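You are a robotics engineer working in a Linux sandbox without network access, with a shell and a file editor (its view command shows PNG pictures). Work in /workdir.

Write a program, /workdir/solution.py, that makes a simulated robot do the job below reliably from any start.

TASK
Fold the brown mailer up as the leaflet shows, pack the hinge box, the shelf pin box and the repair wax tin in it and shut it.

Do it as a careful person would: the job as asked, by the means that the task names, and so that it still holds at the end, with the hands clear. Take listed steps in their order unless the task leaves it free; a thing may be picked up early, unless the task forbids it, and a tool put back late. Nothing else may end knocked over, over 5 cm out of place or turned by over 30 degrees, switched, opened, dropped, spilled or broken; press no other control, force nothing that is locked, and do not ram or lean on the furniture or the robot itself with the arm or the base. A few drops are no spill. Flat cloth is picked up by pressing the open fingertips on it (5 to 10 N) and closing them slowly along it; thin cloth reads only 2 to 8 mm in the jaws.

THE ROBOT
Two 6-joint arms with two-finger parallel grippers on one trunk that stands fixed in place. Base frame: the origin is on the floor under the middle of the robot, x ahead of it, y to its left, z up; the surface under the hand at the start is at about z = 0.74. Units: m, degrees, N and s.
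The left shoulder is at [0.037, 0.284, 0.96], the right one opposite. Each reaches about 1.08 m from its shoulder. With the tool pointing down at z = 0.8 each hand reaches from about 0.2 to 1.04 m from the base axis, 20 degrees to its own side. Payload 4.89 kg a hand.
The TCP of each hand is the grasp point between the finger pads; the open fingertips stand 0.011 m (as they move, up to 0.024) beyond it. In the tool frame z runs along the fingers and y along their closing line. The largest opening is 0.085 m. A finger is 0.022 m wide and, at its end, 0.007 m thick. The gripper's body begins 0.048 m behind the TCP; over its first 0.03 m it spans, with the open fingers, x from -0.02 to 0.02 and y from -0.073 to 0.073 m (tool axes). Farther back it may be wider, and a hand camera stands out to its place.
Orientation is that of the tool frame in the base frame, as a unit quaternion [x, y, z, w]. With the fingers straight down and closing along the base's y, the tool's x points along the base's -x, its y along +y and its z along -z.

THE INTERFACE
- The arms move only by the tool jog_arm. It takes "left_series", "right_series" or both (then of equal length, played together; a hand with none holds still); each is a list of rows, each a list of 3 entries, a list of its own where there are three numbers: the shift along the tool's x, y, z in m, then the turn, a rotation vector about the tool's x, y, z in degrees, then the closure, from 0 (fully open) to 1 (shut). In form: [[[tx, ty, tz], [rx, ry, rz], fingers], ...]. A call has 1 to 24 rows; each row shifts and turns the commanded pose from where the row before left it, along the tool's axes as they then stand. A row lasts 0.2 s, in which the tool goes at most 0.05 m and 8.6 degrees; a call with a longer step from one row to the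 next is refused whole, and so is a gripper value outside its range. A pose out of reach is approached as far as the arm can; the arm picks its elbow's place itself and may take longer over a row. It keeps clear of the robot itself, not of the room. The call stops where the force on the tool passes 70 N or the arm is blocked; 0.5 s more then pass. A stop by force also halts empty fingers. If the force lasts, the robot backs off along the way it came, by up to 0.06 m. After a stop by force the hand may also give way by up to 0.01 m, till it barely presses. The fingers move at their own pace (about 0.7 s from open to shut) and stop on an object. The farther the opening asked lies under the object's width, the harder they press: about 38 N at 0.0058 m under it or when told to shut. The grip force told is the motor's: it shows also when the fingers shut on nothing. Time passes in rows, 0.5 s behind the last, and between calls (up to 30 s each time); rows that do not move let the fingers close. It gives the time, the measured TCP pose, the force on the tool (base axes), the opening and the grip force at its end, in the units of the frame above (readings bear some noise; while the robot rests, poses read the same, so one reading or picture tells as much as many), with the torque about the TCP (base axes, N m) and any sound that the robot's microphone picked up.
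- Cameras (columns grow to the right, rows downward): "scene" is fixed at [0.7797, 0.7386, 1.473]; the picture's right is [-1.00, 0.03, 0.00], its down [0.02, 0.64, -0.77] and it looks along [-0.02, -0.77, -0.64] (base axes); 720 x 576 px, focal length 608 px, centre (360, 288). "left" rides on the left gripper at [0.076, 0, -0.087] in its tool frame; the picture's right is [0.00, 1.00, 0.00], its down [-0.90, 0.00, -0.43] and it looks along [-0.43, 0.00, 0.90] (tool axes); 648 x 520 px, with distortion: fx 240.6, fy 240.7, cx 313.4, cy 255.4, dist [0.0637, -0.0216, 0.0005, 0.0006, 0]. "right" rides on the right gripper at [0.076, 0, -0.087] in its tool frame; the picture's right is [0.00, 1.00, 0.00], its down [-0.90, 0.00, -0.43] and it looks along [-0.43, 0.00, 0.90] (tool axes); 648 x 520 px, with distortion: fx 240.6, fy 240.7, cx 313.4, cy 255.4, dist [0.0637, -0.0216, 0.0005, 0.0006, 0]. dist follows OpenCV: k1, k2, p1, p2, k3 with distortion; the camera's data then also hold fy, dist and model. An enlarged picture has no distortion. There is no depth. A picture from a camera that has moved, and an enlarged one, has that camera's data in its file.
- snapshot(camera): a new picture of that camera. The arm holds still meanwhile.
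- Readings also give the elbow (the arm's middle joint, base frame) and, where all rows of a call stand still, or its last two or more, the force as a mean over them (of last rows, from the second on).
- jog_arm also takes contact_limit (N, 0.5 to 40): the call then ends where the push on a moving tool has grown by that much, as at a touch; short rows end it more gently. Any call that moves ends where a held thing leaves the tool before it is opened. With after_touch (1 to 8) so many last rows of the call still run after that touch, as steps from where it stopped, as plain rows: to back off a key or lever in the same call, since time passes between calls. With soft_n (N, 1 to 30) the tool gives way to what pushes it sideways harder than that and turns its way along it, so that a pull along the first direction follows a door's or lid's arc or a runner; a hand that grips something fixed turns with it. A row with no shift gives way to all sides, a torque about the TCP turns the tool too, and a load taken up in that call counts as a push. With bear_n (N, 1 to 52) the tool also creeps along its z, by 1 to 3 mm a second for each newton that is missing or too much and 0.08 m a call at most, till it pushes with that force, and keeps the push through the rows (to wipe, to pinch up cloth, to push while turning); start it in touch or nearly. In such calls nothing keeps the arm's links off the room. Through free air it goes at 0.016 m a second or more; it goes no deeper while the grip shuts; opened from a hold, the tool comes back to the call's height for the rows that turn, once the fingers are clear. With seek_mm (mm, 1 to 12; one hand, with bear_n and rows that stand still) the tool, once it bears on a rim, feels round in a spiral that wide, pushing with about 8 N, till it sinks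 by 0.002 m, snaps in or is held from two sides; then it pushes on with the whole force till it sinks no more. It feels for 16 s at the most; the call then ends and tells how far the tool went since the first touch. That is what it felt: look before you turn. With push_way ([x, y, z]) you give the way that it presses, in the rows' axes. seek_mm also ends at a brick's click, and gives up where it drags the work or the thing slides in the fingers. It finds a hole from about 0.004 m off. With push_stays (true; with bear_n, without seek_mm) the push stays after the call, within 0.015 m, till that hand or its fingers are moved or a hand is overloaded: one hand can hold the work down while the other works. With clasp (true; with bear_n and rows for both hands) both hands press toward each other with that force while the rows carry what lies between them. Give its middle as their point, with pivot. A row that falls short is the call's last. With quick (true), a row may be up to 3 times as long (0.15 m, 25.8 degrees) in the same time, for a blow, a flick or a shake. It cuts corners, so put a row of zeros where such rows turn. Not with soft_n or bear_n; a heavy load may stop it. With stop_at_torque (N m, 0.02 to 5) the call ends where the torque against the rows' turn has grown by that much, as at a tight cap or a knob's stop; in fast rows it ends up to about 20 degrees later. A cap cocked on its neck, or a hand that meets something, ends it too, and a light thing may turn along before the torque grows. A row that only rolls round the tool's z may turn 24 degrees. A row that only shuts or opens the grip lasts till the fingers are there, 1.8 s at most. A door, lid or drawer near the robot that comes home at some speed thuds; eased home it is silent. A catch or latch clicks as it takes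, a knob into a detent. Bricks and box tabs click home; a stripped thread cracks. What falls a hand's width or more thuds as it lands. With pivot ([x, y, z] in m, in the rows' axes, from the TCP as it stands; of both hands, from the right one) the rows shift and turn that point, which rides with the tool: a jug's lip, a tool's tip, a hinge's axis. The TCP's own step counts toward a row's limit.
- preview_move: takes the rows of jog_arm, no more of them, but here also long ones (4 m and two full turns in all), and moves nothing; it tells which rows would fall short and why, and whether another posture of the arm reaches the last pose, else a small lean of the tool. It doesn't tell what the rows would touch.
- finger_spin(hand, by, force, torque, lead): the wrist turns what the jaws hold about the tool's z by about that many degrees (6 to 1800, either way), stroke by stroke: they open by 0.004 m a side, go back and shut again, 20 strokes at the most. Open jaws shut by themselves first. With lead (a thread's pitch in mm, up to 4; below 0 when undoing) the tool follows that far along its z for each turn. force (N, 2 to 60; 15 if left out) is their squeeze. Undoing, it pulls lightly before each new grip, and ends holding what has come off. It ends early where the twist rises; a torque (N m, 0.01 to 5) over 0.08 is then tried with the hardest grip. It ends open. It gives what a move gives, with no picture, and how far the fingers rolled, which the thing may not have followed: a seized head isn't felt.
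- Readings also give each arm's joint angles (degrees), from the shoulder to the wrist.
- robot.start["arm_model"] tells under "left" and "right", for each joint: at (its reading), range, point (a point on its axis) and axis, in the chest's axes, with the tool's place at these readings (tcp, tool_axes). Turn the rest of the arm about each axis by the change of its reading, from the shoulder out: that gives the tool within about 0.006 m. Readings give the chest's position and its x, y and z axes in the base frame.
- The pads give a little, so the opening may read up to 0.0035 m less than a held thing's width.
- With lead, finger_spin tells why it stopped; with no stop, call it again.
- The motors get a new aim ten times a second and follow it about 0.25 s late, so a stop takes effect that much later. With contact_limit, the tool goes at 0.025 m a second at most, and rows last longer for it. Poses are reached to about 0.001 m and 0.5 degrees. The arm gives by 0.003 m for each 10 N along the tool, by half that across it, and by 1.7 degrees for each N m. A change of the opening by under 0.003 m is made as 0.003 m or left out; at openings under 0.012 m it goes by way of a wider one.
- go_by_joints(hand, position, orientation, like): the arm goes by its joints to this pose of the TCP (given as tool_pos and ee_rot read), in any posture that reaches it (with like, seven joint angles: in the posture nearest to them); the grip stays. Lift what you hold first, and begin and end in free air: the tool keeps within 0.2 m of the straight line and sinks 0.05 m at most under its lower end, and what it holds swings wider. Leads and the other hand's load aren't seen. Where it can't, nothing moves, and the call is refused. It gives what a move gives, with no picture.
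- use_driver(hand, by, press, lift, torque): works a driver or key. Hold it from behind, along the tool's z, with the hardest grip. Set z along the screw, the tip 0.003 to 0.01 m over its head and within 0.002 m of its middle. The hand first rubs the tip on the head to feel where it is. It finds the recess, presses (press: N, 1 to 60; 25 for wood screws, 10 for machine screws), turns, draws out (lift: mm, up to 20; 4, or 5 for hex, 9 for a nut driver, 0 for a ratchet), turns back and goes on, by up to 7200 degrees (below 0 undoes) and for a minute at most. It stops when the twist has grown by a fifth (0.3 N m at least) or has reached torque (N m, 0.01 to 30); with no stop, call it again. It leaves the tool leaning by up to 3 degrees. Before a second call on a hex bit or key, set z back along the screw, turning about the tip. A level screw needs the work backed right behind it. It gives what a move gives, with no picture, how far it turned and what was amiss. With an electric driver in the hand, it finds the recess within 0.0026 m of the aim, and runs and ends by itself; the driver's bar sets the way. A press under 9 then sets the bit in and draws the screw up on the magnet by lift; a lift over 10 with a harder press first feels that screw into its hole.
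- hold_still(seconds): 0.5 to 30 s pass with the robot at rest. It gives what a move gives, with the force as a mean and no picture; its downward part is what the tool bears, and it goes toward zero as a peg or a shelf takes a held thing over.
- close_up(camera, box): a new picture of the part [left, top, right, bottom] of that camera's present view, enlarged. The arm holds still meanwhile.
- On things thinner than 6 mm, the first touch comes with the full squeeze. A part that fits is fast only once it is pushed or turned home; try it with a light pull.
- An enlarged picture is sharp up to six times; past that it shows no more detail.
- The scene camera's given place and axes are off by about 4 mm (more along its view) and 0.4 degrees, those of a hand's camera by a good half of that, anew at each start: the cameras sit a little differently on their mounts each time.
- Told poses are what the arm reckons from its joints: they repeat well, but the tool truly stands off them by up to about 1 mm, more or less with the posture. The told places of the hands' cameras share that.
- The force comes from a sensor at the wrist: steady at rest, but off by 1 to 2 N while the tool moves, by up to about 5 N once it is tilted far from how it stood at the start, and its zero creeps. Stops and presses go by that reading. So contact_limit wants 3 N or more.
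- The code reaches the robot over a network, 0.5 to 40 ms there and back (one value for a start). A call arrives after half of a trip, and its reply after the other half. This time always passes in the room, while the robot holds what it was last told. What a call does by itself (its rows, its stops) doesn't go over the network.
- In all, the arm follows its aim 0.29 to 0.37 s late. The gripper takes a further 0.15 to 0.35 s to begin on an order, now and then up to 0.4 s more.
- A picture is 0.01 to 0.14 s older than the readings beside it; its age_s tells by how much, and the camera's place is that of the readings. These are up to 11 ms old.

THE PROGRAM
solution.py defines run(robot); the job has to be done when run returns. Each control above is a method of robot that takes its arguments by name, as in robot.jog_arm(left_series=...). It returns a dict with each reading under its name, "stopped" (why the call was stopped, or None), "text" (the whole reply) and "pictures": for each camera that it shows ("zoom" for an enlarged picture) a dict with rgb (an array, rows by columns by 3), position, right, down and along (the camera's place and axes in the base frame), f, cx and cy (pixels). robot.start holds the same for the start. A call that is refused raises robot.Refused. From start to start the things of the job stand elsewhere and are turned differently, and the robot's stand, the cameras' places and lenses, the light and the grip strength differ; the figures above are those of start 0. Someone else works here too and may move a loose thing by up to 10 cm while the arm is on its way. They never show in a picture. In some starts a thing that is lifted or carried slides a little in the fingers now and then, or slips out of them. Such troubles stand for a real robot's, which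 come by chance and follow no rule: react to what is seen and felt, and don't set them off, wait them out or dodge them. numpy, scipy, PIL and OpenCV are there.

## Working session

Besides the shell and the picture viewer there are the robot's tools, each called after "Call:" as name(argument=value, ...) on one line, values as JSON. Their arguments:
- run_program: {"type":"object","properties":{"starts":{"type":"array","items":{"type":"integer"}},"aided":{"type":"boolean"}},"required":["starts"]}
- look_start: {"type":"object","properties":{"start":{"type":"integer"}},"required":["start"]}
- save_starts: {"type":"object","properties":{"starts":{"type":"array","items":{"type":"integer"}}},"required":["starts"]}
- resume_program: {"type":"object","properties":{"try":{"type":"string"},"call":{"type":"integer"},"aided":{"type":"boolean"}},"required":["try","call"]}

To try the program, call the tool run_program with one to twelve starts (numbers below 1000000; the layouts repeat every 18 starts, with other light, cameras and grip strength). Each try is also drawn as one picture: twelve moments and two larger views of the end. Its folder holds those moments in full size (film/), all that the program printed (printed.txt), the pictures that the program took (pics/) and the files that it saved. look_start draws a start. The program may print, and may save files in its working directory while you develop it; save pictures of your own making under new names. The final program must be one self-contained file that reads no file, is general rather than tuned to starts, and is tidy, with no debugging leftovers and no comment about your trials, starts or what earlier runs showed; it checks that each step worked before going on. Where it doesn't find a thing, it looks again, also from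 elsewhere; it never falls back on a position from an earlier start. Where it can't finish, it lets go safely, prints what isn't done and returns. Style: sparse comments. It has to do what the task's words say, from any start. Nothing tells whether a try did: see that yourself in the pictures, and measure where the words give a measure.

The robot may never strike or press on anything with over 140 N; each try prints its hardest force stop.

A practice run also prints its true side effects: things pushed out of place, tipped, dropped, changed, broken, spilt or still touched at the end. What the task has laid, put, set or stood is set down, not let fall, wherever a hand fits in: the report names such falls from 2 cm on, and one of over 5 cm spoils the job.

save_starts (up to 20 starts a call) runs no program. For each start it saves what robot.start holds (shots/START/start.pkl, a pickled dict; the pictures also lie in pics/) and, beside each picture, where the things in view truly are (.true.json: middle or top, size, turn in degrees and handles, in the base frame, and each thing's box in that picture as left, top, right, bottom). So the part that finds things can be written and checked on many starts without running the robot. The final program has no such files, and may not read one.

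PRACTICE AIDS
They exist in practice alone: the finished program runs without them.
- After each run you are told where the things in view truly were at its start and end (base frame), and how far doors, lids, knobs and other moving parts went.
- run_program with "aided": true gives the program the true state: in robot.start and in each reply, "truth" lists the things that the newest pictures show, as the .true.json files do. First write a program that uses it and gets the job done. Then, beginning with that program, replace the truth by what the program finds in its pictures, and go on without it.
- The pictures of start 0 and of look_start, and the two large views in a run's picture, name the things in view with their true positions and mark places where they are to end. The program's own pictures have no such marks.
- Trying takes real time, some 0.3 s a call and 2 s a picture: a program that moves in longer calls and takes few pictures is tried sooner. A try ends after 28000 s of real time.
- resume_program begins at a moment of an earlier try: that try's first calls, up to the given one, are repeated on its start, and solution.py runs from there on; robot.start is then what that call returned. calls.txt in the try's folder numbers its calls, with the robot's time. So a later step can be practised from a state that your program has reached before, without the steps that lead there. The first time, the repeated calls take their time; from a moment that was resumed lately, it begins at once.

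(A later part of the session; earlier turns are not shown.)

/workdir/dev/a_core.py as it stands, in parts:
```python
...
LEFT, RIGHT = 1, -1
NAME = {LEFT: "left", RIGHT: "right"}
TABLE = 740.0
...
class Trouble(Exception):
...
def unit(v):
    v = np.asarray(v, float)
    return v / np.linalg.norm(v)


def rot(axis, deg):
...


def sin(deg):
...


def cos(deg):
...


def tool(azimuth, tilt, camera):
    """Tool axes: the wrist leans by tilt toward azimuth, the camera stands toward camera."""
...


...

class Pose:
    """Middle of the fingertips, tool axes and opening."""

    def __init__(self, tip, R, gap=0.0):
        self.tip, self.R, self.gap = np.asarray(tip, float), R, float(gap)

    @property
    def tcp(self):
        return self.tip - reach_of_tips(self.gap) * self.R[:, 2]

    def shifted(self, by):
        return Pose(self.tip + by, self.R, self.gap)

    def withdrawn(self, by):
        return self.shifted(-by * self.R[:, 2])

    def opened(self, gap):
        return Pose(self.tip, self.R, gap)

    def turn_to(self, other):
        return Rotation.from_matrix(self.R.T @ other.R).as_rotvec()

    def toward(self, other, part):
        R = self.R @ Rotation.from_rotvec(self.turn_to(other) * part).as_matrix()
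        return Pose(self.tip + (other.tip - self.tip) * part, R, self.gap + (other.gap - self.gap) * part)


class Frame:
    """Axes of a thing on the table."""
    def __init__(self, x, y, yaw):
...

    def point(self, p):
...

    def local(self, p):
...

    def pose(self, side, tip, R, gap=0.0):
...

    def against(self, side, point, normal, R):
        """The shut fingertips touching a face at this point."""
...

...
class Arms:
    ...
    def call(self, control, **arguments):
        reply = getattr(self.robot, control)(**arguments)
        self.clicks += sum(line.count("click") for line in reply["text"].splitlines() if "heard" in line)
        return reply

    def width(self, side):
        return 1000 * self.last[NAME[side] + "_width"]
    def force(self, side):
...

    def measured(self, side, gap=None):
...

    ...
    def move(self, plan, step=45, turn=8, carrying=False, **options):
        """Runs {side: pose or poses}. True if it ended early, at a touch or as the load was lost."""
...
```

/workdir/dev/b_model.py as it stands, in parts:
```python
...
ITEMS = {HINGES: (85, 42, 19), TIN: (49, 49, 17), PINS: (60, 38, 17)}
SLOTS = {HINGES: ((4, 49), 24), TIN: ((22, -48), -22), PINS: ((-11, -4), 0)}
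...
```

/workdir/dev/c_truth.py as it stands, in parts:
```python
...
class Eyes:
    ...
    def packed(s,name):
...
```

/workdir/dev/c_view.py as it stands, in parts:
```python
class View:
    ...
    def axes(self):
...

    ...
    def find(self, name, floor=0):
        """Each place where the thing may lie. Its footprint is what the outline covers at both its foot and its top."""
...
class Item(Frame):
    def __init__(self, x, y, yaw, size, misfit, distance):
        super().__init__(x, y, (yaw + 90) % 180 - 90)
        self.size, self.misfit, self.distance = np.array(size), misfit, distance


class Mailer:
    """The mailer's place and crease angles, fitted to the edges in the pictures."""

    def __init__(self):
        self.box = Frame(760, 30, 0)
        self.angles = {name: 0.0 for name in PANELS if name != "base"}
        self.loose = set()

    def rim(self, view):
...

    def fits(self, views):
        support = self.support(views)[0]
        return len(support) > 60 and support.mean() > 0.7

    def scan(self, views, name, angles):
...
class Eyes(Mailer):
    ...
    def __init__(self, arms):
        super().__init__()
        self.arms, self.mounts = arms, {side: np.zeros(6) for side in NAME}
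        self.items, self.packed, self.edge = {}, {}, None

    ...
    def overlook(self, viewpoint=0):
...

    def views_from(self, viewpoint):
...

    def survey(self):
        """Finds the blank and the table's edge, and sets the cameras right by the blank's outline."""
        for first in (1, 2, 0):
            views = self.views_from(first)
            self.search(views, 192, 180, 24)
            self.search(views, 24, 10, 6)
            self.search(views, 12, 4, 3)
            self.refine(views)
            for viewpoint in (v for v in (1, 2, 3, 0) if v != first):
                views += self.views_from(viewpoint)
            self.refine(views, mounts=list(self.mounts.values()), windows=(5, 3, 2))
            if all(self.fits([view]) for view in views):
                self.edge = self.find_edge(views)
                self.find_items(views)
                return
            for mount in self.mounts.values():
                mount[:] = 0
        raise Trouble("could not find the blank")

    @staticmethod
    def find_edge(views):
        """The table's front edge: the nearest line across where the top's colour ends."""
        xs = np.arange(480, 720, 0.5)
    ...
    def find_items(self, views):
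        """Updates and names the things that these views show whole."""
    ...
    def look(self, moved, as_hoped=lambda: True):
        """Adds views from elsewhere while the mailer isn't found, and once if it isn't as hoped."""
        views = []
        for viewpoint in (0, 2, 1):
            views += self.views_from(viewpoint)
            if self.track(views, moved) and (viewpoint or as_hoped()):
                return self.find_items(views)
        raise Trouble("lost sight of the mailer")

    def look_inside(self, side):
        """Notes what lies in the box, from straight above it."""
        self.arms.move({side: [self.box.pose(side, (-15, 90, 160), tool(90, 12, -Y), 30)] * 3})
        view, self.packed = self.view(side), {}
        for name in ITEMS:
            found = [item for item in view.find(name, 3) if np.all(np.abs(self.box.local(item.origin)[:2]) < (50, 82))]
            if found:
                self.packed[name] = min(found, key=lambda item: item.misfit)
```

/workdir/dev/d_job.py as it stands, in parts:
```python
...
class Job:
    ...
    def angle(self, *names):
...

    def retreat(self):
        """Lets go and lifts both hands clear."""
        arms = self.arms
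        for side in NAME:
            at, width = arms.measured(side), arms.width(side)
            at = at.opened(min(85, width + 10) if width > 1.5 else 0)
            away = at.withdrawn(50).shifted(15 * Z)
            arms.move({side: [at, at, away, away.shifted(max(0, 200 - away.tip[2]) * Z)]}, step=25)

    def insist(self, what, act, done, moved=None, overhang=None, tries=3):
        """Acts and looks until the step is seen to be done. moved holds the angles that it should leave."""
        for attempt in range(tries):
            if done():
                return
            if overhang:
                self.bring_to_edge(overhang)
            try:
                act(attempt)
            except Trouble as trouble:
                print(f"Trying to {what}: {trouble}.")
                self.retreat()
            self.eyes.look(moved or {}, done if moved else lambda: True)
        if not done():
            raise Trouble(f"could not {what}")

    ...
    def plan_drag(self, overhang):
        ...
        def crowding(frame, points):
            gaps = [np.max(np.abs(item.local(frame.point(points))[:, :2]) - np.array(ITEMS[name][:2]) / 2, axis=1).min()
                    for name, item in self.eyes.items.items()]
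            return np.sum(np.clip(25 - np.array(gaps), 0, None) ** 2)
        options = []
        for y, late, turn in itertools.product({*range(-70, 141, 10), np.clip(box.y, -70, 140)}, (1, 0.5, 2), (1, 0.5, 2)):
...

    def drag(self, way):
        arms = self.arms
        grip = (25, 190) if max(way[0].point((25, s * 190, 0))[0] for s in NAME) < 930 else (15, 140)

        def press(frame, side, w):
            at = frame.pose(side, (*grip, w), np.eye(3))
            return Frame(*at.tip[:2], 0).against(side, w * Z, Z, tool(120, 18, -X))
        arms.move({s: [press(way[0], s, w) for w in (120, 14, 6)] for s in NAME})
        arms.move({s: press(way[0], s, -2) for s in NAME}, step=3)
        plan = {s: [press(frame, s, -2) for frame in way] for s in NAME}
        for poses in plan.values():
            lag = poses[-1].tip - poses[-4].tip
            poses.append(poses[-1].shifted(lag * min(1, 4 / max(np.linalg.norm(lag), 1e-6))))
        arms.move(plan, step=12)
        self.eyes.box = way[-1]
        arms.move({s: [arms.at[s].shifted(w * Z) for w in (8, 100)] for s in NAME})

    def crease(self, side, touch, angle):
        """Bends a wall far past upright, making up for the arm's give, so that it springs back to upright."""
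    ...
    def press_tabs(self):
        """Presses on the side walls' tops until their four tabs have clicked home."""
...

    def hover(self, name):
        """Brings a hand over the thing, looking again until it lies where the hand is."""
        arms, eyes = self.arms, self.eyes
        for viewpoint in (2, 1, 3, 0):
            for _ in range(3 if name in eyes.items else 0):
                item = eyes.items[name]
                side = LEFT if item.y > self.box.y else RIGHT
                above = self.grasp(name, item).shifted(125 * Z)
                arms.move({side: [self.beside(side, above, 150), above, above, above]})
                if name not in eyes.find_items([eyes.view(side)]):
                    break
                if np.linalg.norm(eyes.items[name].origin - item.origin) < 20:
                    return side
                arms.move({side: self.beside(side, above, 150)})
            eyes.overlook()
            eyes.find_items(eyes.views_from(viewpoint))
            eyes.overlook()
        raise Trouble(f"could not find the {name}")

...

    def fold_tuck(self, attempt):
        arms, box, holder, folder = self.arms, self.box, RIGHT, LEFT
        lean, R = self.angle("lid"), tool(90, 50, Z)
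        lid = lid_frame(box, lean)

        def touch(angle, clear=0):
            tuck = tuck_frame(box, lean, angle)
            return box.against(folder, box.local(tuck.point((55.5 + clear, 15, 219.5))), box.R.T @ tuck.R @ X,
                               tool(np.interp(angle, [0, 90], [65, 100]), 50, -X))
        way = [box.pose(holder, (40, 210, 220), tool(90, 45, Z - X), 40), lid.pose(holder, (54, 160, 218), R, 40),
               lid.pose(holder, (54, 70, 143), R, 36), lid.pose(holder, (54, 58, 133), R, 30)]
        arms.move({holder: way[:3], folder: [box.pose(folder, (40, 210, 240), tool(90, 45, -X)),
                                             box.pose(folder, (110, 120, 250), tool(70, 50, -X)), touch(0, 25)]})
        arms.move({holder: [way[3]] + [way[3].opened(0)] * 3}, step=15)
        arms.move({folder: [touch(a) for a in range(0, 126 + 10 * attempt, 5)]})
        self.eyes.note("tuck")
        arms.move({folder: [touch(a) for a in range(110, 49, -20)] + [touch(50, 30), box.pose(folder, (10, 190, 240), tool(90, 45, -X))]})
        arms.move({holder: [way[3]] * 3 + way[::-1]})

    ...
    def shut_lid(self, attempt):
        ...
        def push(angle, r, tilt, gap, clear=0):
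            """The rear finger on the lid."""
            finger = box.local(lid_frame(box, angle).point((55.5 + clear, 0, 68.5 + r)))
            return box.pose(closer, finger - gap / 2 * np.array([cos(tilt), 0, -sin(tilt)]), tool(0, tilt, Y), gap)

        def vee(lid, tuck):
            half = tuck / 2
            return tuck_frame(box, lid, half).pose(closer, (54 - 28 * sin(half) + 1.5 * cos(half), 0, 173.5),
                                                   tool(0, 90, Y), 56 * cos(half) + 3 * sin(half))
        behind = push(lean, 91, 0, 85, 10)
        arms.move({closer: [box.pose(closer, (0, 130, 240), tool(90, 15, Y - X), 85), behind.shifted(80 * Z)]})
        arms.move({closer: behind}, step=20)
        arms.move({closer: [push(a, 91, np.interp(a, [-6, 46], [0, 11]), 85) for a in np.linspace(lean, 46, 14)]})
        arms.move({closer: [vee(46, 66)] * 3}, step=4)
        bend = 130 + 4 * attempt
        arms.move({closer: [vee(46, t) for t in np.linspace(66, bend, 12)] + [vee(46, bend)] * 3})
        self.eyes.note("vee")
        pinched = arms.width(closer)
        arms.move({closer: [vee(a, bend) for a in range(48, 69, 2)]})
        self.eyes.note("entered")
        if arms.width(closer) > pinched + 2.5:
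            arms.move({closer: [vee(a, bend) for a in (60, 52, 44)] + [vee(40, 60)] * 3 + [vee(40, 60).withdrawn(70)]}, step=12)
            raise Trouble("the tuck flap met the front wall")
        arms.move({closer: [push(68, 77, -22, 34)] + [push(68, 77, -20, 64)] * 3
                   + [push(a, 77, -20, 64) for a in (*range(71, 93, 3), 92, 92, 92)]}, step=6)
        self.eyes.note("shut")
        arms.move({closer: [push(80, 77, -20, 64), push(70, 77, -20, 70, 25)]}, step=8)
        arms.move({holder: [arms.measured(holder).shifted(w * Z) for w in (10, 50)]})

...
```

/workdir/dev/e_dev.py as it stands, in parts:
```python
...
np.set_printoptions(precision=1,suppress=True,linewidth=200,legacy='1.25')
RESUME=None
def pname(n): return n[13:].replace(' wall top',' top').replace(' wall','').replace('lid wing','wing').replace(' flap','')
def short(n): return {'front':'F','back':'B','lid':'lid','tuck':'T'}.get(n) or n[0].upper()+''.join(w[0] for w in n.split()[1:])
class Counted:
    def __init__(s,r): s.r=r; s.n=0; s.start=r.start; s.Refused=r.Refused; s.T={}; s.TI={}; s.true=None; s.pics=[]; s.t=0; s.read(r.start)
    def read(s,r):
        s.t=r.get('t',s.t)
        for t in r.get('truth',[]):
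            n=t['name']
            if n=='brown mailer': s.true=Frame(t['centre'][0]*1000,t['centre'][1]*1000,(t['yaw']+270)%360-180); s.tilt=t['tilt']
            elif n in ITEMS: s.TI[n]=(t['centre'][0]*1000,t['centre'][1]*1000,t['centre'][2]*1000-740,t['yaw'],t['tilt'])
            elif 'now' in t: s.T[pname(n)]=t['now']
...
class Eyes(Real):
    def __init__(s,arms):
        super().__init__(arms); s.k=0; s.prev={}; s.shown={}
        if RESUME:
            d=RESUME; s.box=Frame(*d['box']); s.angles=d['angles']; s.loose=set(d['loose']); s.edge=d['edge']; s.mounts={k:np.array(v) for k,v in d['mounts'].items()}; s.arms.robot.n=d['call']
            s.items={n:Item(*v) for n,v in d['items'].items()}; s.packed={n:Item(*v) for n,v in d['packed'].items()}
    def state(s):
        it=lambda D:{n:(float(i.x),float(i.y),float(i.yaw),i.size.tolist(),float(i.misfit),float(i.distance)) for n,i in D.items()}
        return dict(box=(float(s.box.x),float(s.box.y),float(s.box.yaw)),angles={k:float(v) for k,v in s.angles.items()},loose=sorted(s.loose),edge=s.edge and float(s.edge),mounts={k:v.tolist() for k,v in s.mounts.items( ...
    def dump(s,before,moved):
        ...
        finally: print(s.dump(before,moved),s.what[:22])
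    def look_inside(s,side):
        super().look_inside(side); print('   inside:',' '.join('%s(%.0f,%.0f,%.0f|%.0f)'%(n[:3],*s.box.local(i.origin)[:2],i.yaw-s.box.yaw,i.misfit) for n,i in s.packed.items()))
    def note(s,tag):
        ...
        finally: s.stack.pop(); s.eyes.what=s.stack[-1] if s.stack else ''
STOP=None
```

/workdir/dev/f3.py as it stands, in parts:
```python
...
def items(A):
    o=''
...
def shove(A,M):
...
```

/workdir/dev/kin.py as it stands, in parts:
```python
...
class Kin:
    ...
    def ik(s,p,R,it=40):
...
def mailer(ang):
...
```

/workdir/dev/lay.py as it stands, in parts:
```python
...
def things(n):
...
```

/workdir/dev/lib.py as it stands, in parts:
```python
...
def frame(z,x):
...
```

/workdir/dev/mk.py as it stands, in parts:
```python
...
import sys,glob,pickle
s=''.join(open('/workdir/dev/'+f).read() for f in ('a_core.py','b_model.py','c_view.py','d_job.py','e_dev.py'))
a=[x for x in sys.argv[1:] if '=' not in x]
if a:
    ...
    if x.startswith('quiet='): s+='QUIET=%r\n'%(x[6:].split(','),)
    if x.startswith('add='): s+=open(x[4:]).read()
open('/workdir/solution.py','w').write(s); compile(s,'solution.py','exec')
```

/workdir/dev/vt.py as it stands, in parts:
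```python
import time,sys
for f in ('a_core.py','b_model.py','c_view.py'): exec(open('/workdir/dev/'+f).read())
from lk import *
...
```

View /tmp/m.png

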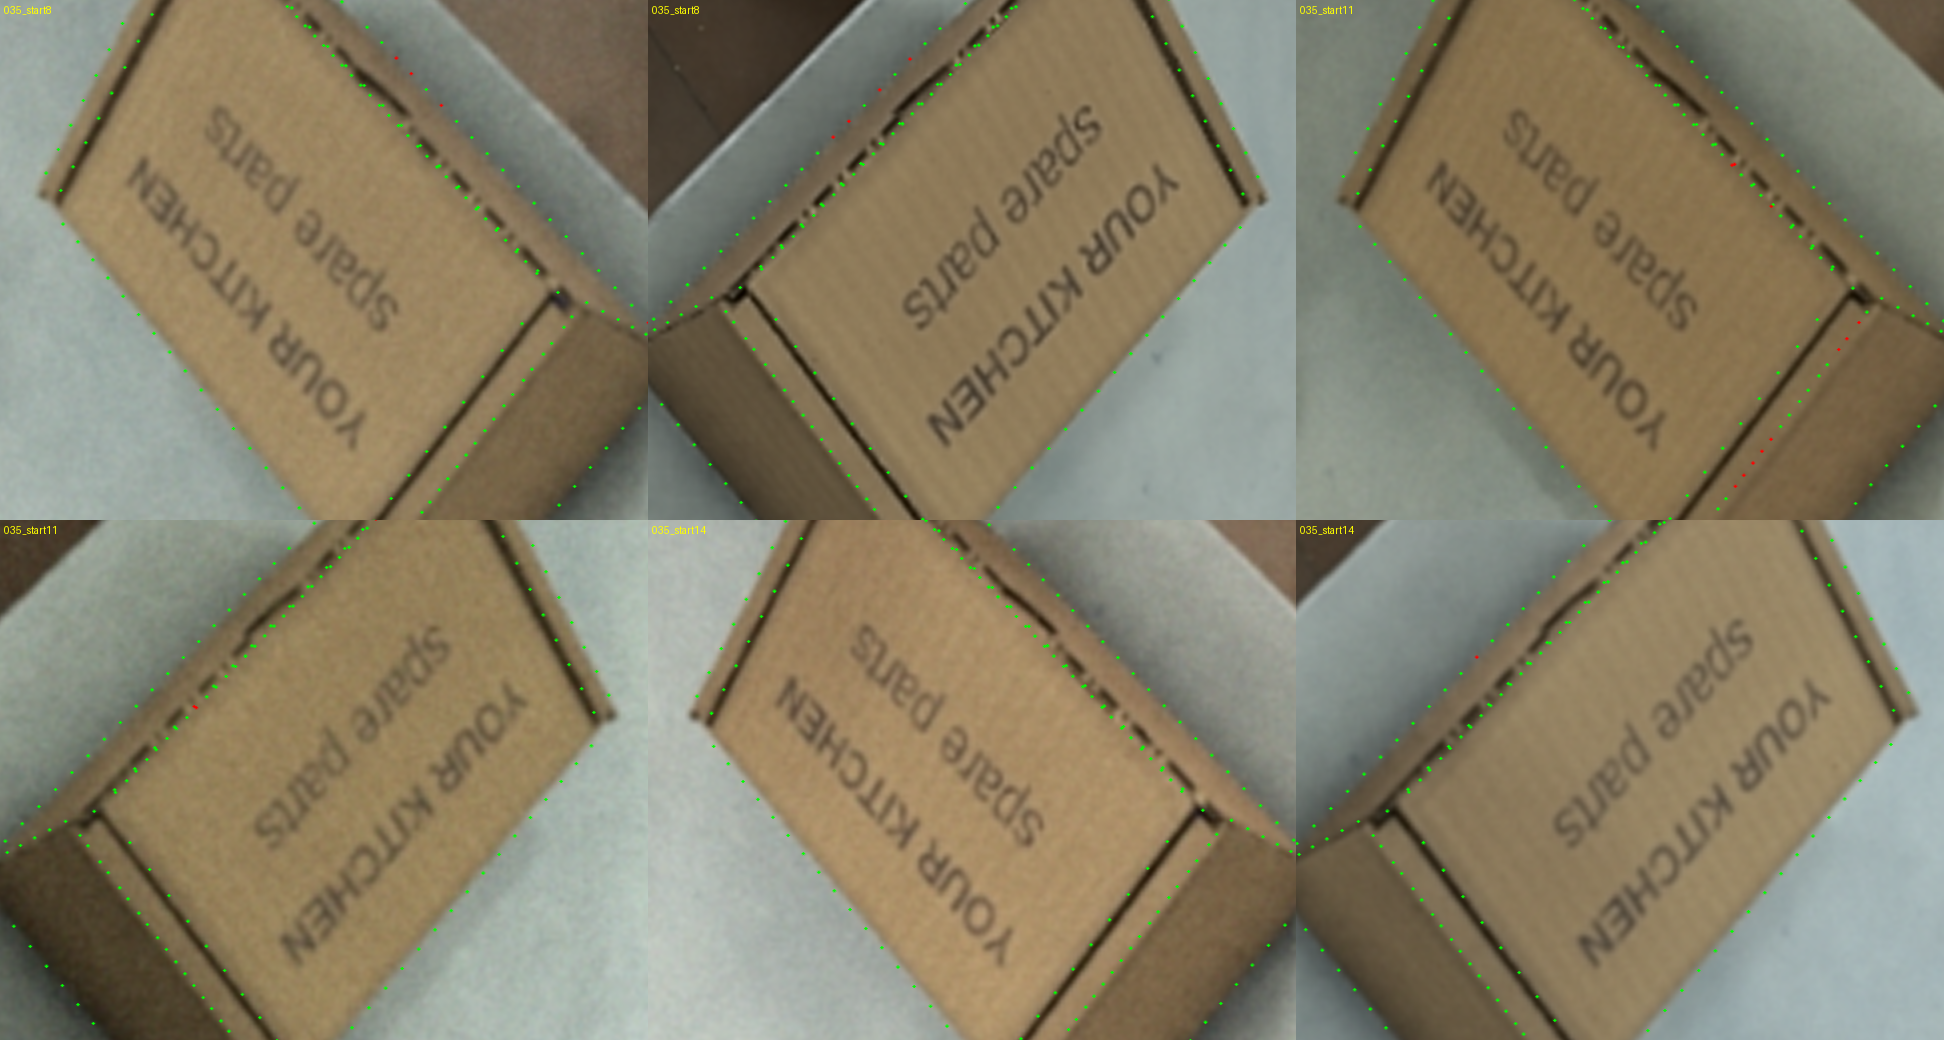

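```bash
cd /workdir/dev; tail -22 ../runs/034_start7/printed.txt | cut -c1-220; echo; tail -42 ../runs/035_start14/printed.txt | cut -c1-200
```

```text
   inside: hin(1,51,-0|3)
[12] c153 t369 4v M(691,87,-0.2) pack the hinge box
   gripped: hin[ 1 50 12] y180 t0 lw48.3/17N
   carried: rep[-23 -33  51] y-76 t22 lw48.3/17N
   lowered: rep[-19 -45  20] y-76 t22 lw48.3/17N
   inside: hin(1,50,-0|4) rep(-21,-50,42|5)
[13] c167 t392 4v M(691,87,-0.3) pack the repair wax ti
   gripped: rep[-20 -47  11] y-78 t0 rw37.5/6N
   carried: she[ 5 -1 45] y-180 t0 rw37.5/6N
   lowered: she[ 9 -1 12] y-180 t0 rw37.5/7N
   inside: hin(1,57,1|3) rep(-22,-49,90|11) she(10,-3,-4|19)
[14] c181 t418 4v M(691,87,-0.3) pack the shelf pin box
   tuck: T=118 hin[ 2 54 12] y-180 t0 rep[-21 -49  12] y-79 t0 lF[ 1 -2  6] rw3.3/24N
[15] c190 t442 M(691,88,-0.5) T=61 fold the tuck flap
   wings half: Lw=40 Rw=42 T=60 rep[-21 -49  11] y-79 t0
   wings: d[ 0 -3  1] Lw=155 Rw=158 rep[-24 -48  11] y-80 t0
[16] c203 t480 M(691,83,-0.8) Lw=91 Rw=92 fold the wings in
   call 205 heard: click, click
   vee: Lw=89 lid=46 Rw=91 T=107 lF[-2  0  4] lw33.3/2N rF[-2  0 19]
   entered: lid=55 lw38.7/16N rF[-2  0 19]
[17] c223 t545 6v M(691,83,-0.8) err[   4.4 -129.9  179.2] lid=90/4 T=90/-14 shut the lid
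Not done: lost sight of the mailer.

[5] c70 t177 M(621,-30,-0.2) F=82 B=86 Lfe=94 Lbe=83 fold the left ears in
[6] c84 t214 M(622,-31,-0.1) F=86 B=83 Rfe=90 Rbe=86/88 fold the right ears in
[7] c96 t243 M(622,-30,-0.1) F=91 B=93 Rbe=89 stand the walls uprigh
[8] c103 t257 M(606,-31,0.1) bring the blank to the
   outer wall: F=90 Lbe=89 Lo=84 Rbe=88
   outer wall: d[3 0 0] Lbe=84 Lo=38 Ro=84
[9] c120 t300 M(608,-31,0.1) B=90 Lo=39 Lfe=90 Ro=38 raise the side walls
   rolled: Lbe=89 Li=48 Lo=89 Lt=98 Ri=48 Ro=89 Rt=98
   pinched: Li=104 Lt=76 Ri=101 Rt=80 lF[ 0 -3  3] lw9.6/33N rF[-1  1  6] rw9.6/33N
   call 128 heard: click, click
[10] c131 t332 M(605,-30,0.1) Lo=90 Lt=84/78 Li=88/101 Ro=90 Rt=85/80 Ri=87/99 lock the side walls
   call 133 heard: click, click
   tabs: Li=95 Lt=84 Ri=94 Rt=87 lF[-2  0 17] rF[-4 -1 17]
[11] c140 t353 M(690,-30,-0.0) set the box in from th
   gripped: rw41.6/6N
   carried: hin[ 1 34 52] y180 t24 rw41.6/6N
   lowered: hin[ 5 46 20] y180 t23 rw41.6/9N
   inside: hin(6,50,-1|1)
[12] c154 t380 4v M(691,-30,-0.0) pack the hinge box
   gripped: hin[ 5 50 12] y179 t0 lw48.4/18N
   carried: rep[ 18 -33  53] y-56 t22 lw48.4/18N
   lowered: rep[ 23 -45  20] y-56 t22 lw48.4/18N
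   inside: hin(5,50,0|2) rep(23,-46,-1|3)
[13] c168 t405 4v M(691,-30,0.1) pack the repair wax ti
   gripped: she[ 167 -269    8] y-94 t0
Trying to pack the shelf pin box: the fingers shut on nothing.
[14] c178 t424 3v M(692,-30,0.1) pack the shelf pin box
   gripped: rw37.6/6N
   carried: she[-16  -3  46] y-180 t0 rw37.6/6N
   lowered: she[-12  -3  12] y-180 t0 rw37.6/6N
   inside: hin(6,53,-2|1) rep(24,-46,-89|1) she(-11,-3,0|5)
[15] c195 t455 5v M(692,-30,0.1) pack the shelf pin box
   tuck: T=118 hin[ 5 53 13] y178 t0 she[-12  -3  12] y-180 t0 lF[ 1 -1  5] rF[-1 -3 -1] rw3.2/28N
[16] c204 t479 M(690,-30,0.4) T=60 fold the tuck flap
   wings half: Lw=42 Rw=40 T=59 hin[ 5 53 12] y178 t0 she[-12  -2  11] y-180 t0
   wings: Lw=157 Rw=158 hin[ 4 52 12] y179 t0 she[-12  -2  11] y-179 t0
[17] c217 t519 M(693,-32,0.1) Lw=91 Rw=91 fold the wings in
   vee: Lw=90 lid=45 Rw=90 T=120 lF[-4 -1  4] lw26.8/2N
   entered: lid=66 lF[-5  0  4] lw27.2/2N
   shut: lid=89 T=91 rF[-5 -1 20]
[18] c231 t559 M(693,-32,0.2) lid=94 T=90 shut the lid
The mailer is folded, packed and shut.
```

```bash
cd /workdir/dev; mkdir -p old3; cp a_core.py b_model.py c_view.py d_job.py e_dev.py old3/; python3 - <<'E'
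import re
def sub(f,a,b):
    s=open(f).read(); assert s.count(a)==1,(f,a,s.count(a)); open(f,'w').write(s.replace(a,b))
def between(f,a,b,new):
    s=open(f).read(); i=s.index(a); j=s.index(b,i) if b else len(s); open(f,'w').write(s[:i]+new+s[j:])
# view
sub('c_view.py','''    def fits(self, views):
        support = self.support(views)[0]
        return len(support) > 60 and support.mean() > 0.7
''','''    def fits(self, views, least=60):
        support = self.support(views)[0]
        return len(support) >= least and support.sum() >= 0.7 * len(support)
''')
sub('c_view.py','if all(self.fits([view]) for view in views):','if self.fits(views) and all(self.fits([view], 0) for view in views):')
sub('c_view.py','''        self.size, self.misfit, self.distance = np.array(size), misfit, distance
''','''        self.size, self.misfit, self.distance = np.array(size), misfit, distance
        self.round = size[0] == size[1]

    def gap(self, points):
        """How far the nearest of these points lies outside the footprint."""
        return np.max(np.abs(self.local(points)[:, :2]) - self.size[:2] / 2, axis=1).min()

    def extent(self, frame):
        """Half of its span along u and v."""
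        return self.size[:2] / 2 if self.round else np.abs(frame.R.T @ self.R)[:2, :2] @ self.size[:2] / 2
''')
open('c_view.py','a').write('''
    def in_hand(self, side, name, grip):
        """How far the thing, taken this high over its foot, lies off the fingertips. None if it hangs askew."""
        view, at = self.view(side), self.arms.at[side]
        found = [item for sunk in (0, 3, 6) for item in view.find(name, at.tip[2] - grip - sunk) if item.misfit < 8]
        if found:
            offset = (min(found, key=lambda item: item.misfit).origin - at.tip) @ unit(at.R[:, 0] * (1, 1, 0))
            if abs(offset) < 13:
                return offset
''')
# job
between('d_job.py','    def retreat(self):','    def insist(','''    def retreat(self):
        """Lets go and lifts both hands clear, last the one that holds the mailer down."""
        arms = self.arms
        for side in sorted(NAME, key=lambda side: arms.force(side)[2]):
            at, width = arms.measured(side), arms.width(side)
            at = at.opened(min(85, width + 14) if width > 1.5 else 0)
            away = at.withdrawn(50).shifted(15 * Z)
            try:
                arms.move({side: [at, at, at, away, away.shifted(max(0, 200 - away.tip[2]) * Z)]}, step=25)
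            except Trouble as trouble:
                print(f"Lifting the {NAME[side]} hand: {trouble}.")

''')
sub('d_job.py','''            gaps = [np.max(np.abs(item.local(frame.point(points))[:, :2]) - np.array(ITEMS[name][:2]) / 2, axis=1).min()
                    for name, item in self.eyes.items.items()]
            return np.sum(np.clip(25 - np.array(gaps), 0, None) ** 2)
''','''            return sum(max(25 - item.gap(frame.point(points)), 0) ** 2 for item in self.eyes.items.values())
''')
between('d_job.py','    def drag(self, way):','        arms.move({s: [press(way[0]','''    def drag(self, way):
        """Two fingertips slide the blank along the way, as far as the spots that they press stay on the table."""
        arms = self.arms
        spots = [(25, 190), (15, 140)] + [(-85, 110), (15, 60)] * (self.angle("front") < 10)

        def stretch(side, spot):
            return np.linalg.norm(way[0].point((spot[0], side * spot[1], 0))[:2] - (37, side * 284))

        def on_table(frame, side, spot):
            return frame.point((spot[0], side * spot[1], 0))[0] > self.eyes.edge + 12
        grip = {s: min(spots, key=lambda spot: (not on_table(way[0], s, spot), max(stretch(s, spot), 900))) for s in NAME}
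        way = way[:2] + list(itertools.takewhile(lambda frame: all(on_table(frame, s, grip[s]) for s in NAME), way[2:]))

        def press(frame, side, w):
            x, y, _ = frame.point((grip[side][0], side * grip[side][1], 0))
            tilt = np.interp(stretch(side, grip[side]), [880, 1000], [18, 42])
            return Frame(x, y, 0).against(side, w * Z, Z, tool(120, tilt, -X))
''')
sub('d_job.py','lag = poses[-1].tip - poses[-4].tip','lag = poses[-1].tip - poses[-4:][0].tip')
between('d_job.py','    def hover(self, name):','    def fold_tuck(','''    def shove(self, side, item, spot, goal, lean, floor=0):
        """Slides a thing by pressing a fingertip on its top, at spot in the mailer's axes."""
        arms = self.arms
        touch = self.box.against(side, (spot[0], side * spot[1], floor + item.size[2]), Z, tool(95, lean, -X))
        arms.move({side: [touch.shifted(w * Z) for w in (140, 35)]})
        arms.move({side: touch.shifted(-3 * Z)}, step=4, contact_limit=5)
        arms.move({side: [arms.at[side].shifted(goal - item.origin)] * 2}, step=8)
        self.eyes.note("shoved")
        arms.move({side: [arms.at[side].shifted(w * Z) for w in (15, 140)]})

    def free_place(self, name):
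        """The nearest place at which the hand can take this thing, clear of the mailer and the other things."""
        item, others = self.eyes.items[name], [v for k, v in self.eyes.items.items() if k != name and k not in self.eyes.packed]
        grasp = self.grasp(item)
        fingers = [grasp.R @ (x, s * (grasp.gap / 2 + y), 0) for s in NAME for x in (-11, 11) for y in (0, 7)]

        def free(place, margin):
            return (abs(self.box.local(place)[1]) > 195 + 3 * margin and 25 + margin < place[0] - self.eyes.edge < 350
                    and all(other.gap(place + fingers) > 3 + margin for other in others))
        places = item.origin + np.mgrid[-150:151:15, -210:211:15, 0:1].reshape(3, -1).T
        return item.origin if free(item.origin, 0) else min(
            places, key=lambda place: (not free(place, 10), np.linalg.norm(place - item.origin)))

    def hover(self, name):
        """Brings a hand over the thing, looking again until it lies where the hand is."""
        arms, eyes = self.arms, self.eyes
        for viewpoint in (2, 1, 3, 0):
            for _ in range(4 if name in eyes.items else 0):
                item, place = eyes.items[name], self.free_place(name)
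                side = LEFT if item.y > self.box.y else RIGHT
                if np.any(place != item.origin):
                    self.shove(side, item, self.box.local(item.origin), place, 26)
                    item = eyes.items[name] = Item(*place[:2], item.yaw, item.size, item.misfit, item.distance)
                above = self.grasp(item).shifted(125 * Z)
                arms.move({side: [self.beside(side, above, 150), above, above, above]})
                if name not in eyes.find_items([eyes.view(side)]):
                    break
                if np.linalg.norm(self.free_place(name) - item.origin) < 20:
                    return side
                arms.move({side: self.beside(side, above, 150)})
            eyes.overlook()
            eyes.find_items(eyes.views_from(viewpoint))
            eyes.overlook()
        raise Trouble(f"could not find the {name}")

    @staticmethod
    def grasp(item):
        spot = Frame(item.x, item.y, 0 if item.round else item.yaw)
        return spot.pose(LEFT, (0, 0, max(6, item.size[2] - 16)), tool(180, 7, -X), item.size[1] + 26)

    def beside(self, side, pose, w):
        """This pose at another height, and far enough out to pass the lid's wing."""
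        u, v, _ = self.box.local(pose.tip)
        return Pose(self.box.point((u, side * max(side * v, 225), w)), pose.R, pose.gap)

    def set_down(self, side, pose, slack):
        """Lowers the load and lets go, unless it touches more than slack above its place."""
        arms = self.arms
        arms.move({side: pose.shifted(-2 * Z)}, step=5, contact_limit=4, carrying=True)
        self.eyes.note("lowered")
        if arms.at[side].tip[2] > pose.tip[2] + slack and arms.width(side) > pose.gap + 0.7:
            return False
        free = arms.at[side].opened(pose.gap + 7)
        arms.move({side: [free] * 4 + [free.withdrawn(40)]}, step=12)
        return True

    def pack(self, name):
        arms, eyes, box, side = self.arms, self.eyes, self.box, self.hover(name)
        item, ((u, v), lean) = eyes.items[name], SLOTS[name]
        width, grasp = item.size[1], self.grasp(item)
        arms.move({side: grasp.shifted(32 * Z)})
        if arms.move({side: grasp}, step=8, contact_limit=8):
            raise Trouble("the fingers met something")
        held, R, height = grasp.opened(width - 3), tool(180, 7, -X), grasp.tip[2]
        arms.move({side: [grasp.opened(width + 6)] + [held] * 3})
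        self.eyes.note("gripped")
        if arms.width(side) < width - 2.3 or eyes.in_hand(side, name, height) is None:
            raise Trouble(f"the fingers missed the {name}")
        del eyes.items[name]
        way = [held.shifted(32 * Z), self.beside(side, held, 40), box.pose(side, (-20, 200, 40), R, held.gap),
               box.pose(side, (-20, 170, 110), R, held.gap), box.pose(LEFT, (u - 22, v / 2, 110), R, held.gap)]
        if arms.move({side: way}, carrying=True):
            raise Trouble(f"the {name} slipped out")
        offset = eyes.in_hand(side, name, height)
        self.eyes.note("carried")
        if offset is not None:
            down = box.pose(LEFT, (u + offset, v, height + 2.5 + width / 2 * abs(sin(lean))), rot(X, lean) @ R, held.gap)
            if arms.move({side: down.withdrawn(85)}, carrying=True):
                raise Trouble(f"the {name} slipped out")
            if self.set_down(side, down, 25):
                return arms.move({side: down.withdrawn(120).shifted(box.R @ (-12, 0, 0)).opened(width + 4)})
        if not arms.move({side: way[::-1]}, carrying=True):
            self.set_down(side, held, np.inf)
        raise Trouble(f"the {name} sat badly in the fingers")

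    def astray(self):
        """The packed things that lie where the wings or the tuck flap come down, or in the way of the next thing."""
        for name, item in self.eyes.packed.items():
            (u, v, _), (du, dv) = self.box.local(item.origin), item.extent(self.box)
            if u - du < -47 or abs(v) + dv > 79.5 or (
                    len(self.eyes.packed) < len(ITEMS) and abs(v - SLOTS[name][0][1]) > 12):
                yield name

    def stow(self, attempt):
        """Packs the next thing or sets one right, then looks into the box."""
        box, name = self.box, next(self.astray(), None)
        if name and attempt % 3 < 2:
            item, ((u, v), _) = self.eyes.packed[name], SLOTS[name]
            at, (du, dv) = box.local(item.origin), item.extent(box)
            goal = max(u, du - 44), np.clip(v, dv - 74, 74 - dv), 0
            self.shove(RIGHT if at[1] > 0 else LEFT, item, np.clip(at, (-26, -70, 0), (26, 70, 0)), box.point(goal),
                       min(abs(at[1]) / 2, 24), floor=3)
        elif len(self.eyes.packed) < len(ITEMS):
            self.pack(next(name for name in ITEMS if name not in self.eyes.packed))

''')
E
grep -n "def fill_box" -A 8 d_job.py
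```

```text
513:    def fill_box(self):
514-        self.insist("set the box in from the edge", self.carry_in,
515-                    lambda: abs(self.box.x - self.packing_place().x) < 15 and abs(self.box.yaw) < 6)
516-        for name in ITEMS:
517-            self.insist(f"pack the {name}", lambda _: self.pack(name), lambda: name in self.eyes.packed, tries=4)
518-
519-    def shut_box(self):
520-        angle, insist = self.angle, self.insist
521-        insist("fold the tuck flap", self.fold_tuck, lambda: angle("tuck") > 45, {"tuck": 62, "lid": -6}, tries=1)
```

```bash
cd /workdir/dev; cat > ed.py <<'E'
def sub(f,a,b):
    s=open(f).read(); assert s.count(a)==1,(f,a,s.count(a)); open(f,'w').write(s.replace(a,b))
def between(f,a,b,new):
    s=open(f).read(); i=s.index(a); j=s.index(b,i) if b else len(s); open(f,'w').write(s[:i]+new+s[j:])
E
cat > q.py <<'E'
exec(open('a_core.py').read())
from kin import Kin
S=np.array([37,284,220.])
for h,s in (('left',1),('right',-1)):
  for bearing in (-15,0,20):
    o='%s bearing %d: '%(h,bearing)
    for yaw in (-135,-90,-45,0,45,90,'shove'):
      k=Kin(h); best=0; lim=99
      for d in range(600,1100,10):
        p=S+d*np.array([cos(bearing),sin(bearing),0]); 
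        ok=True
        for w in (130,6):
            P=Frame(p[0],s*p[1],s*yaw).pose(LEFT,(0,0,w),tool(180,7,-X),60) if yaw!='shove' else Frame(0,0,0).pose(s,(p[0],p[1],w),tool(120,26,-X))
            e=k.ik((P.tcp+TABLE*Z)/1000,P.R,100)
            if e>1e-3 or k.q[2]<15: ok=False
        if not ok: break
        lim=min(lim,np.minimum(k.q-k.rng[:,0],k.rng[:,1]-k.q)[3:].min())
        best=d
      o+=' %s:%d(%.0f)'%(yaw,best,lim)
    print(o)
E
python3 q.py
```

```text
left bearing -15:  -135:860(53) -90:890(87) -45:910(84) 0:900(78) 45:890(74) 90:860(67) shove:970(99)
left bearing 0:  -135:890(38) -90:910(82) -45:940(85) 0:940(80) 45:930(75) 90:900(73) shove:980(99)
left bearing 20:  -135:930(17) -90:950(60) -45:970(86) 0:990(83) 45:990(77) 90:960(73) shove:990(99)
right bearing -15:  -135:860(53) -90:890(87) -45:910(84) 0:900(78) 45:890(74) 90:860(67) shove:970(99)
right bearing 0:  -135:890(38) -90:910(82) -45:940(85) 0:940(80) 45:930(75) 90:900(73) shove:980(99)
right bearing 20:  -135:930(17) -90:950(60) -45:980(86) 0:990(83) 45:990(77) 90:960(73) shove:990(99)
```

```bash
cd /workdir/dev; python3 - <<'E'
from ed import *
between('d_job.py','    def shove(self','    def set_down(','''    def shove(self, side, item, spot, goal, R, floor=0):
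        """Slides a thing by pressing a fingertip on its top, at this spot in the mailer's axes."""
        arms = self.arms
        touch = self.box.against(side, (spot[0], side * spot[1], floor + item.size[2]), Z, R)
        arms.move({side: [touch.shifted(w * Z) for w in (170, 35)]})
        arms.move({side: touch.shifted(-3 * Z)}, step=4, contact_limit=5)
        arms.move({side: [arms.at[side].shifted(goal - item.origin)] * 2}, step=8)
        self.eyes.note("shoved")
        arms.move({side: [arms.at[side].shifted(w * Z) for w in (15, 170)]})

    def hand_for(self, item):
        return LEFT if item.y > self.box.y else RIGHT

    def grasp(self, item):
        """Across the thing's width, the camera turned away from the mailer."""
        outward = -45 * self.hand_for(item)
        spot = Frame(item.x, item.y, 0 if item.round else (item.yaw - outward + 90) % 180 - 90 + outward)
        return spot.pose(LEFT, (0, 0, max(6, item.size[2] - 16)), tool(180, 7, -X), item.size[1] + 26)

    def free_place(self, name):
        """The nearest place at which the hand can take this thing, clear of the mailer and the other things."""
        eyes, item = self.eyes, self.eyes.items[name]
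        side, grasp = self.hand_for(item), self.grasp(item)
        fingers = [grasp.R @ (x, s * (grasp.gap / 2 + y), 0) for s in NAME for x in (-11, 11) for y in (0, 7)]

        def room(place):
            return min(side * self.box.local(place)[1] - 225, 885 - stretch(side, place), place[0] - eyes.edge,
                       *(other.gap(place + fingers) - 3 for other in eyes.items.values() if other is not item))
        if room(item.origin) > 0:
            return item.origin
        places = item.origin + np.mgrid[-150:151:10, -150:151:10, 0:1].reshape(3, -1).T
        return min(places[places[:, 0] > eyes.edge + 45],
                   key=lambda place: np.linalg.norm(place - item.origin) - 20 * min(room(place), 18))

    def hover(self, name):
        """Brings a hand over the thing, looking again until it lies where the hand is."""
        arms, eyes = self.arms, self.eyes
        for viewpoint in (2, 1, 3, 0):
            for _ in range(4 if name in eyes.items else 0):
                item, place = eyes.items[name], self.free_place(name)
                side = self.hand_for(item)
                if np.any(place != item.origin):
                    self.shove(side, item, self.box.local(item.origin), place, tool(115, 30, -X))
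                    item = Item(*place[:2], item.yaw, item.size)
                above = self.grasp(item).shifted(125 * Z)
                arms.move({side: [above.shifted(40 * Z), above, above, above]})
                if name not in eyes.find_items([eyes.view(side)]):
                    break
                if np.linalg.norm(eyes.items[name].origin - place) < 20 and np.all(self.free_place(name) == eyes.items[name].origin):
                    return side
            eyes.overlook()
            eyes.find_items(eyes.views_from(viewpoint))
            eyes.overlook()
        raise Trouble(f"could not find the {name}")

''')
sub('d_job.py','''        way = [held.shifted(32 * Z), self.beside(side, held, 40), box.pose(side, (-20, 200, 40), R, held.gap),
               box.pose(side, (-20, 170, 110), R, held.gap), box.pose(LEFT, (u - 22, v / 2, 110), R, held.gap)]
''','''        way = [held.shifted(32 * Z)] + [box.pose(side, p, R, held.gap)
                                        for p in ((-20, 225, 40), (-20, 160, 110), (u - 22, side * v / 2, 110))]
''')
between('d_job.py','    def astray(self):','    def fold_tuck(','''    def tidy(self):
        """Slides packed things off the places where the wings, the tuck flap or the next thing come down."""
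        eyes = self.eyes
        for name in list(eyes.packed) * 2:
            box, item, ((u, v), _) = self.box, eyes.packed.get(name), SLOTS[name]
            if item:
                at, (du, dv) = box.local(item.origin), item.extent(box)
                goal = max(u, du - 43), np.clip(v, dv - 73, 73 - dv), 0
                crowding = len(eyes.packed) < len(ITEMS) and abs(at[1] - goal[1]) > 12
                if crowding or at[0] - du < -47 or abs(at[1]) + dv > 79.5:
                    self.shove(RIGHT if at[1] > 0 else LEFT, item, np.clip(at, (-26, -70, 0), (26, 70, 0)), box.point(goal),
                               tool(110, np.clip(abs(at[1]) / 2, 8, 26), -X), floor=3)
                    eyes.look({})

    def pack_next(self, attempt):
        self.tidy()
        self.pack(next(name for name in ITEMS if name not in self.eyes.packed))

''')
sub('d_job.py','''        for name in ITEMS:
            self.insist(f"pack the {name}", lambda _: self.pack(name), lambda: name in self.eyes.packed, tries=4)
''','''        self.eyes.filling = True
        self.insist("pack the three things", self.pack_next, lambda: len(self.eyes.packed) == len(ITEMS), tries=10)
        self.tidy()
        self.eyes.filling = False
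''')
sub('d_job.py','''        def stretch(side, spot):
            return np.linalg.norm(way[0].point((spot[0], side * spot[1], 0))[:2] - (37, side * 284))

        def on_table(frame, side, spot):
            return frame.point((spot[0], side * spot[1], 0))[0] > self.eyes.edge + 12
        grip = {s: min(spots, key=lambda spot: (not on_table(way[0], s, spot), max(stretch(s, spot), 900))) for s in NAME}
        way = way[:2] + list(itertools.takewhile(lambda frame: all(on_table(frame, s, grip[s]) for s in NAME), way[2:]))

        def press(frame, side, w):
            x, y, _ = frame.point((grip[side][0], side * grip[side][1], 0))
            tilt = np.interp(stretch(side, grip[side]), [880, 1000], [18, 42])
            return Frame(x, y, 0).against(side, w * Z, Z, tool(120, tilt, -X))
''','''        def on_table(frame, spot):
            return frame.point(spot)[0] > self.eyes.edge + 12
        grip = {s: min(((u, s * v, 0) for u, v in spots),
                       key=lambda spot: (not on_table(way[0], spot), max(stretch(s, way[0].point(spot)), 900))) for s in NAME}
        tilt = {s: np.interp(stretch(s, way[0].point(grip[s])), [880, 1000], [18, 42]) for s in NAME}
        way = way[:2] + list(itertools.takewhile(lambda frame: all(on_table(frame, grip[s]) for s in NAME), way[2:]))

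        def press(frame, side, w):
            return Frame(*frame.point(grip[side])[:2], 0).against(side, w * Z, Z, tool(120, tilt[side], -X))
''')
sub('a_core.py','''class Pose:
''','''def stretch(side, point):
    """How far this point of the table is from under the shoulder."""
    return np.hypot(point[0] - 37, point[1] - side * 284)


class Pose:
''')
sub('c_view.py','def __init__(self, x, y, yaw, size, misfit, distance):','def __init__(self, x, y, yaw, size, misfit=0, distance=0):')
sub('c_view.py','self.items, self.packed, self.edge = {}, {}, None','self.items, self.packed, self.edge, self.filling = {}, {}, None, False')
sub('c_view.py','''                return self.find_items(views)
        raise Trouble("lost sight of the mailer")

    def look_inside(self, side):
        """Notes what lies in the box, from straight above it."""
''','''                self.find_items(views)
                return self.filling and self.look_inside()
        raise Trouble("lost sight of the mailer")

    def look_inside(self):
        """Notes what lies in the box, from straight above it."""
        side = LEFT if self.box.y > 0 else RIGHT
        self.overlook()
''')
sub('c_view.py','''                self.packed[name] = min(found, key=lambda item: item.misfit)
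''','''                self.packed[name] = min(found, key=lambda item: item.misfit)
        self.overlook()
''')
# lid: re-press, final run
sub('d_job.py','''        behind = push(lean, 91, 0, 85, 10)
        arms.move({closer: [box.pose(closer, (0, 130, 240), tool(90, 15, Y - X), 85), behind.shifted(80 * Z)]})
        arms.move({closer: behind}, step=20)
        arms.move({closer: [push(a, 91, np.interp(a, [-6, 46], [0, 11]), 85) for a in np.linspace(lean, 46, 14)]})
        arms.move({closer: [vee(46, 66)] * 3}, step=4)
        bend = 130 + 4 * attempt
        arms.move({closer: [vee(46, t) for t in np.linspace(66, bend, 12)] + [vee(46, bend)] * 3})
        self.eyes.note("vee")
        pinched = arms.width(closer)
        arms.move({closer: [vee(a, bend) for a in range(48, 69, 2)]})
        self.eyes.note("entered")
        if arms.width(closer) > pinched + 2.5:
            arms.move({closer: [vee(a, bend) for a in (60, 52, 44)] + [vee(40, 60)] * 3 + [vee(40, 60).withdrawn(70)]}, step=12)
            raise Trouble("the tuck flap met the front wall")
        arms.move({closer: [push(68, 77, -22, 34)] + [push(68, 77, -20, 64)] * 3
                   + [push(a, 77, -20, 64) for a in (*range(71, 93, 3), 92, 92, 92)]}, step=6)
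''','''        arms.move({closer: box.pose(closer, (0, 130, 240), tool(90, 15, Y - X), 85)})
        if lean < 68:
            behind, bend = push(lean, 91, 0, 85, 10), 130 + 4 * attempt
            arms.move({closer: behind.shifted(80 * Z)})
            arms.move({closer: behind}, step=20)
            arms.move({closer: [push(a, 91, np.interp(a, [-6, 46], [0, 11]), 85) for a in np.linspace(lean, 46, 14)]})
            arms.move({closer: [vee(46, 66)] * 3}, step=4)
            arms.move({closer: [vee(46, t) for t in np.linspace(66, bend, 12)] + [vee(46, bend)] * 3})
            self.eyes.note("vee")
            pinched = arms.width(closer)
            arms.move({closer: [vee(a, bend) for a in range(48, 69, 2)]})
            self.eyes.note("entered")
            if arms.width(closer) > pinched + 2.5:
                arms.move({closer: [vee(a, bend) for a in (60, 52, 44)] + [vee(40, 60)] * 3 + [vee(40, 60).withdrawn(70)]}, step=12)
                raise Trouble("the tuck flap met the front wall")
            arms.move({closer: [push(68, 77, -22, 34)] + [push(68, 77, -20, 64)] * 3}, step=6)
        else:
            arms.move({closer: [push(68, 77, -20, 64, clear) for clear in (70, 15)]})
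        home = 93 + attempt
        arms.move({closer: [push(a, 77, -20, 64) for a in (*range(71, home, 3), home, home, home)]}, step=6)
''')
sub('d_job.py','''    except Trouble as trouble:
        print(f"Not done: {trouble}.")''','''    except (Trouble, robot.Refused) as trouble:
        print(f"Not done: {trouble}.")
        job.retreat()''')
sub('a_core.py','''        reply = getattr(self.robot, control)(**arguments)
''','''        try:
            reply = getattr(self.robot, control)(**arguments)
        except self.robot.Refused as refusal:
            raise Trouble(f"the robot refused: {refusal}") from refusal
''')
sub('d_job.py','except (Trouble, robot.Refused) as trouble:','except Trouble as trouble:')
# dev harness
s=open('e_dev.py').read()
s=s.replace("RESUME=None\n","""RESUME=None
_print=print
def log(*a):
    open('log.txt','a').write(' '.join(map(str,a))+'\\n')
    if LOUD: _print(*a)
def print(*a):
    open('log.txt','a').write('>>> '+' '.join(map(str,a))+'\\n'); _print(*a)
LOUD=False
""",1)
h,t=s.split("def pname",1); t=t.replace("print(","log("); s=h+"def pname"+t
s=s.replace("""    def look_inside(s,side):
        super().look_inside(side); log(""","""    def in_hand(s,side,name,grip):
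        o=super().in_hand(side,name,grip); R=s.arms.robot; at=s.arms.at[side]; t=R.TI.get(name); s.h=getattr(s,'h',0)+1
        true=t and (np.array(t[:3])-at.tip)
        pickle.dump(dict(pic=R.pics[-1],mount=s.mounts[side],tip=at.tip,R=at.R,name=name,grip=grip,true=t),open('hand%02d.pkl'%s.h,'wb'))
        log('   in hand %d %s:'%(s.h,name[:3]),o and round(o,1),'' if t is None else 'true %.1f dz%.1f t%.0f'%(true@unit(at.R[:,0]*(1,1,0)),true[2],t[4])); return o
    def look_inside(s):
        super().look_inside(); log(""")
s=s.replace("if RESUME:\n            d=RESUME;","if RESUME:\n            d=RESUME; s.arms.clicks=d.get('clicks',0);")
s=s.replace("call=s.arms.robot.n)","call=s.arms.robot.n,clicks=s.arms.clicks)")
open('e_dev.py','w').write(s)
s=open('mk.py').read()
s=s.replace("    if x.startswith('add=')","    if x.startswith('loud='): s+='LOUD=True\\n'\n    if x.startswith('add=')")
open('mk.py','w').write(s)
E
grep -n "set the box" ../runs/035_start8/printed.txt; ./mk.py 035_start8 11 pack loud=1
```

```text
20:[12] c148 t364 M(712,35,-0.2) set the box in from th
resume at call 139
```

```bash
cd /workdir/dev; python3 - <<'E'
from ed import *
sub('e_dev.py','''STOP=None''','''    def press_tabs(s):
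        if not s.skip: super().press_tabs()
    def tidy(s):
        if not s.skip: super().tidy()
STOP=None''')
E
./mk.py 035_start8 12 pack loud=1 stop=tuck
```

```text
resume at call 148
```

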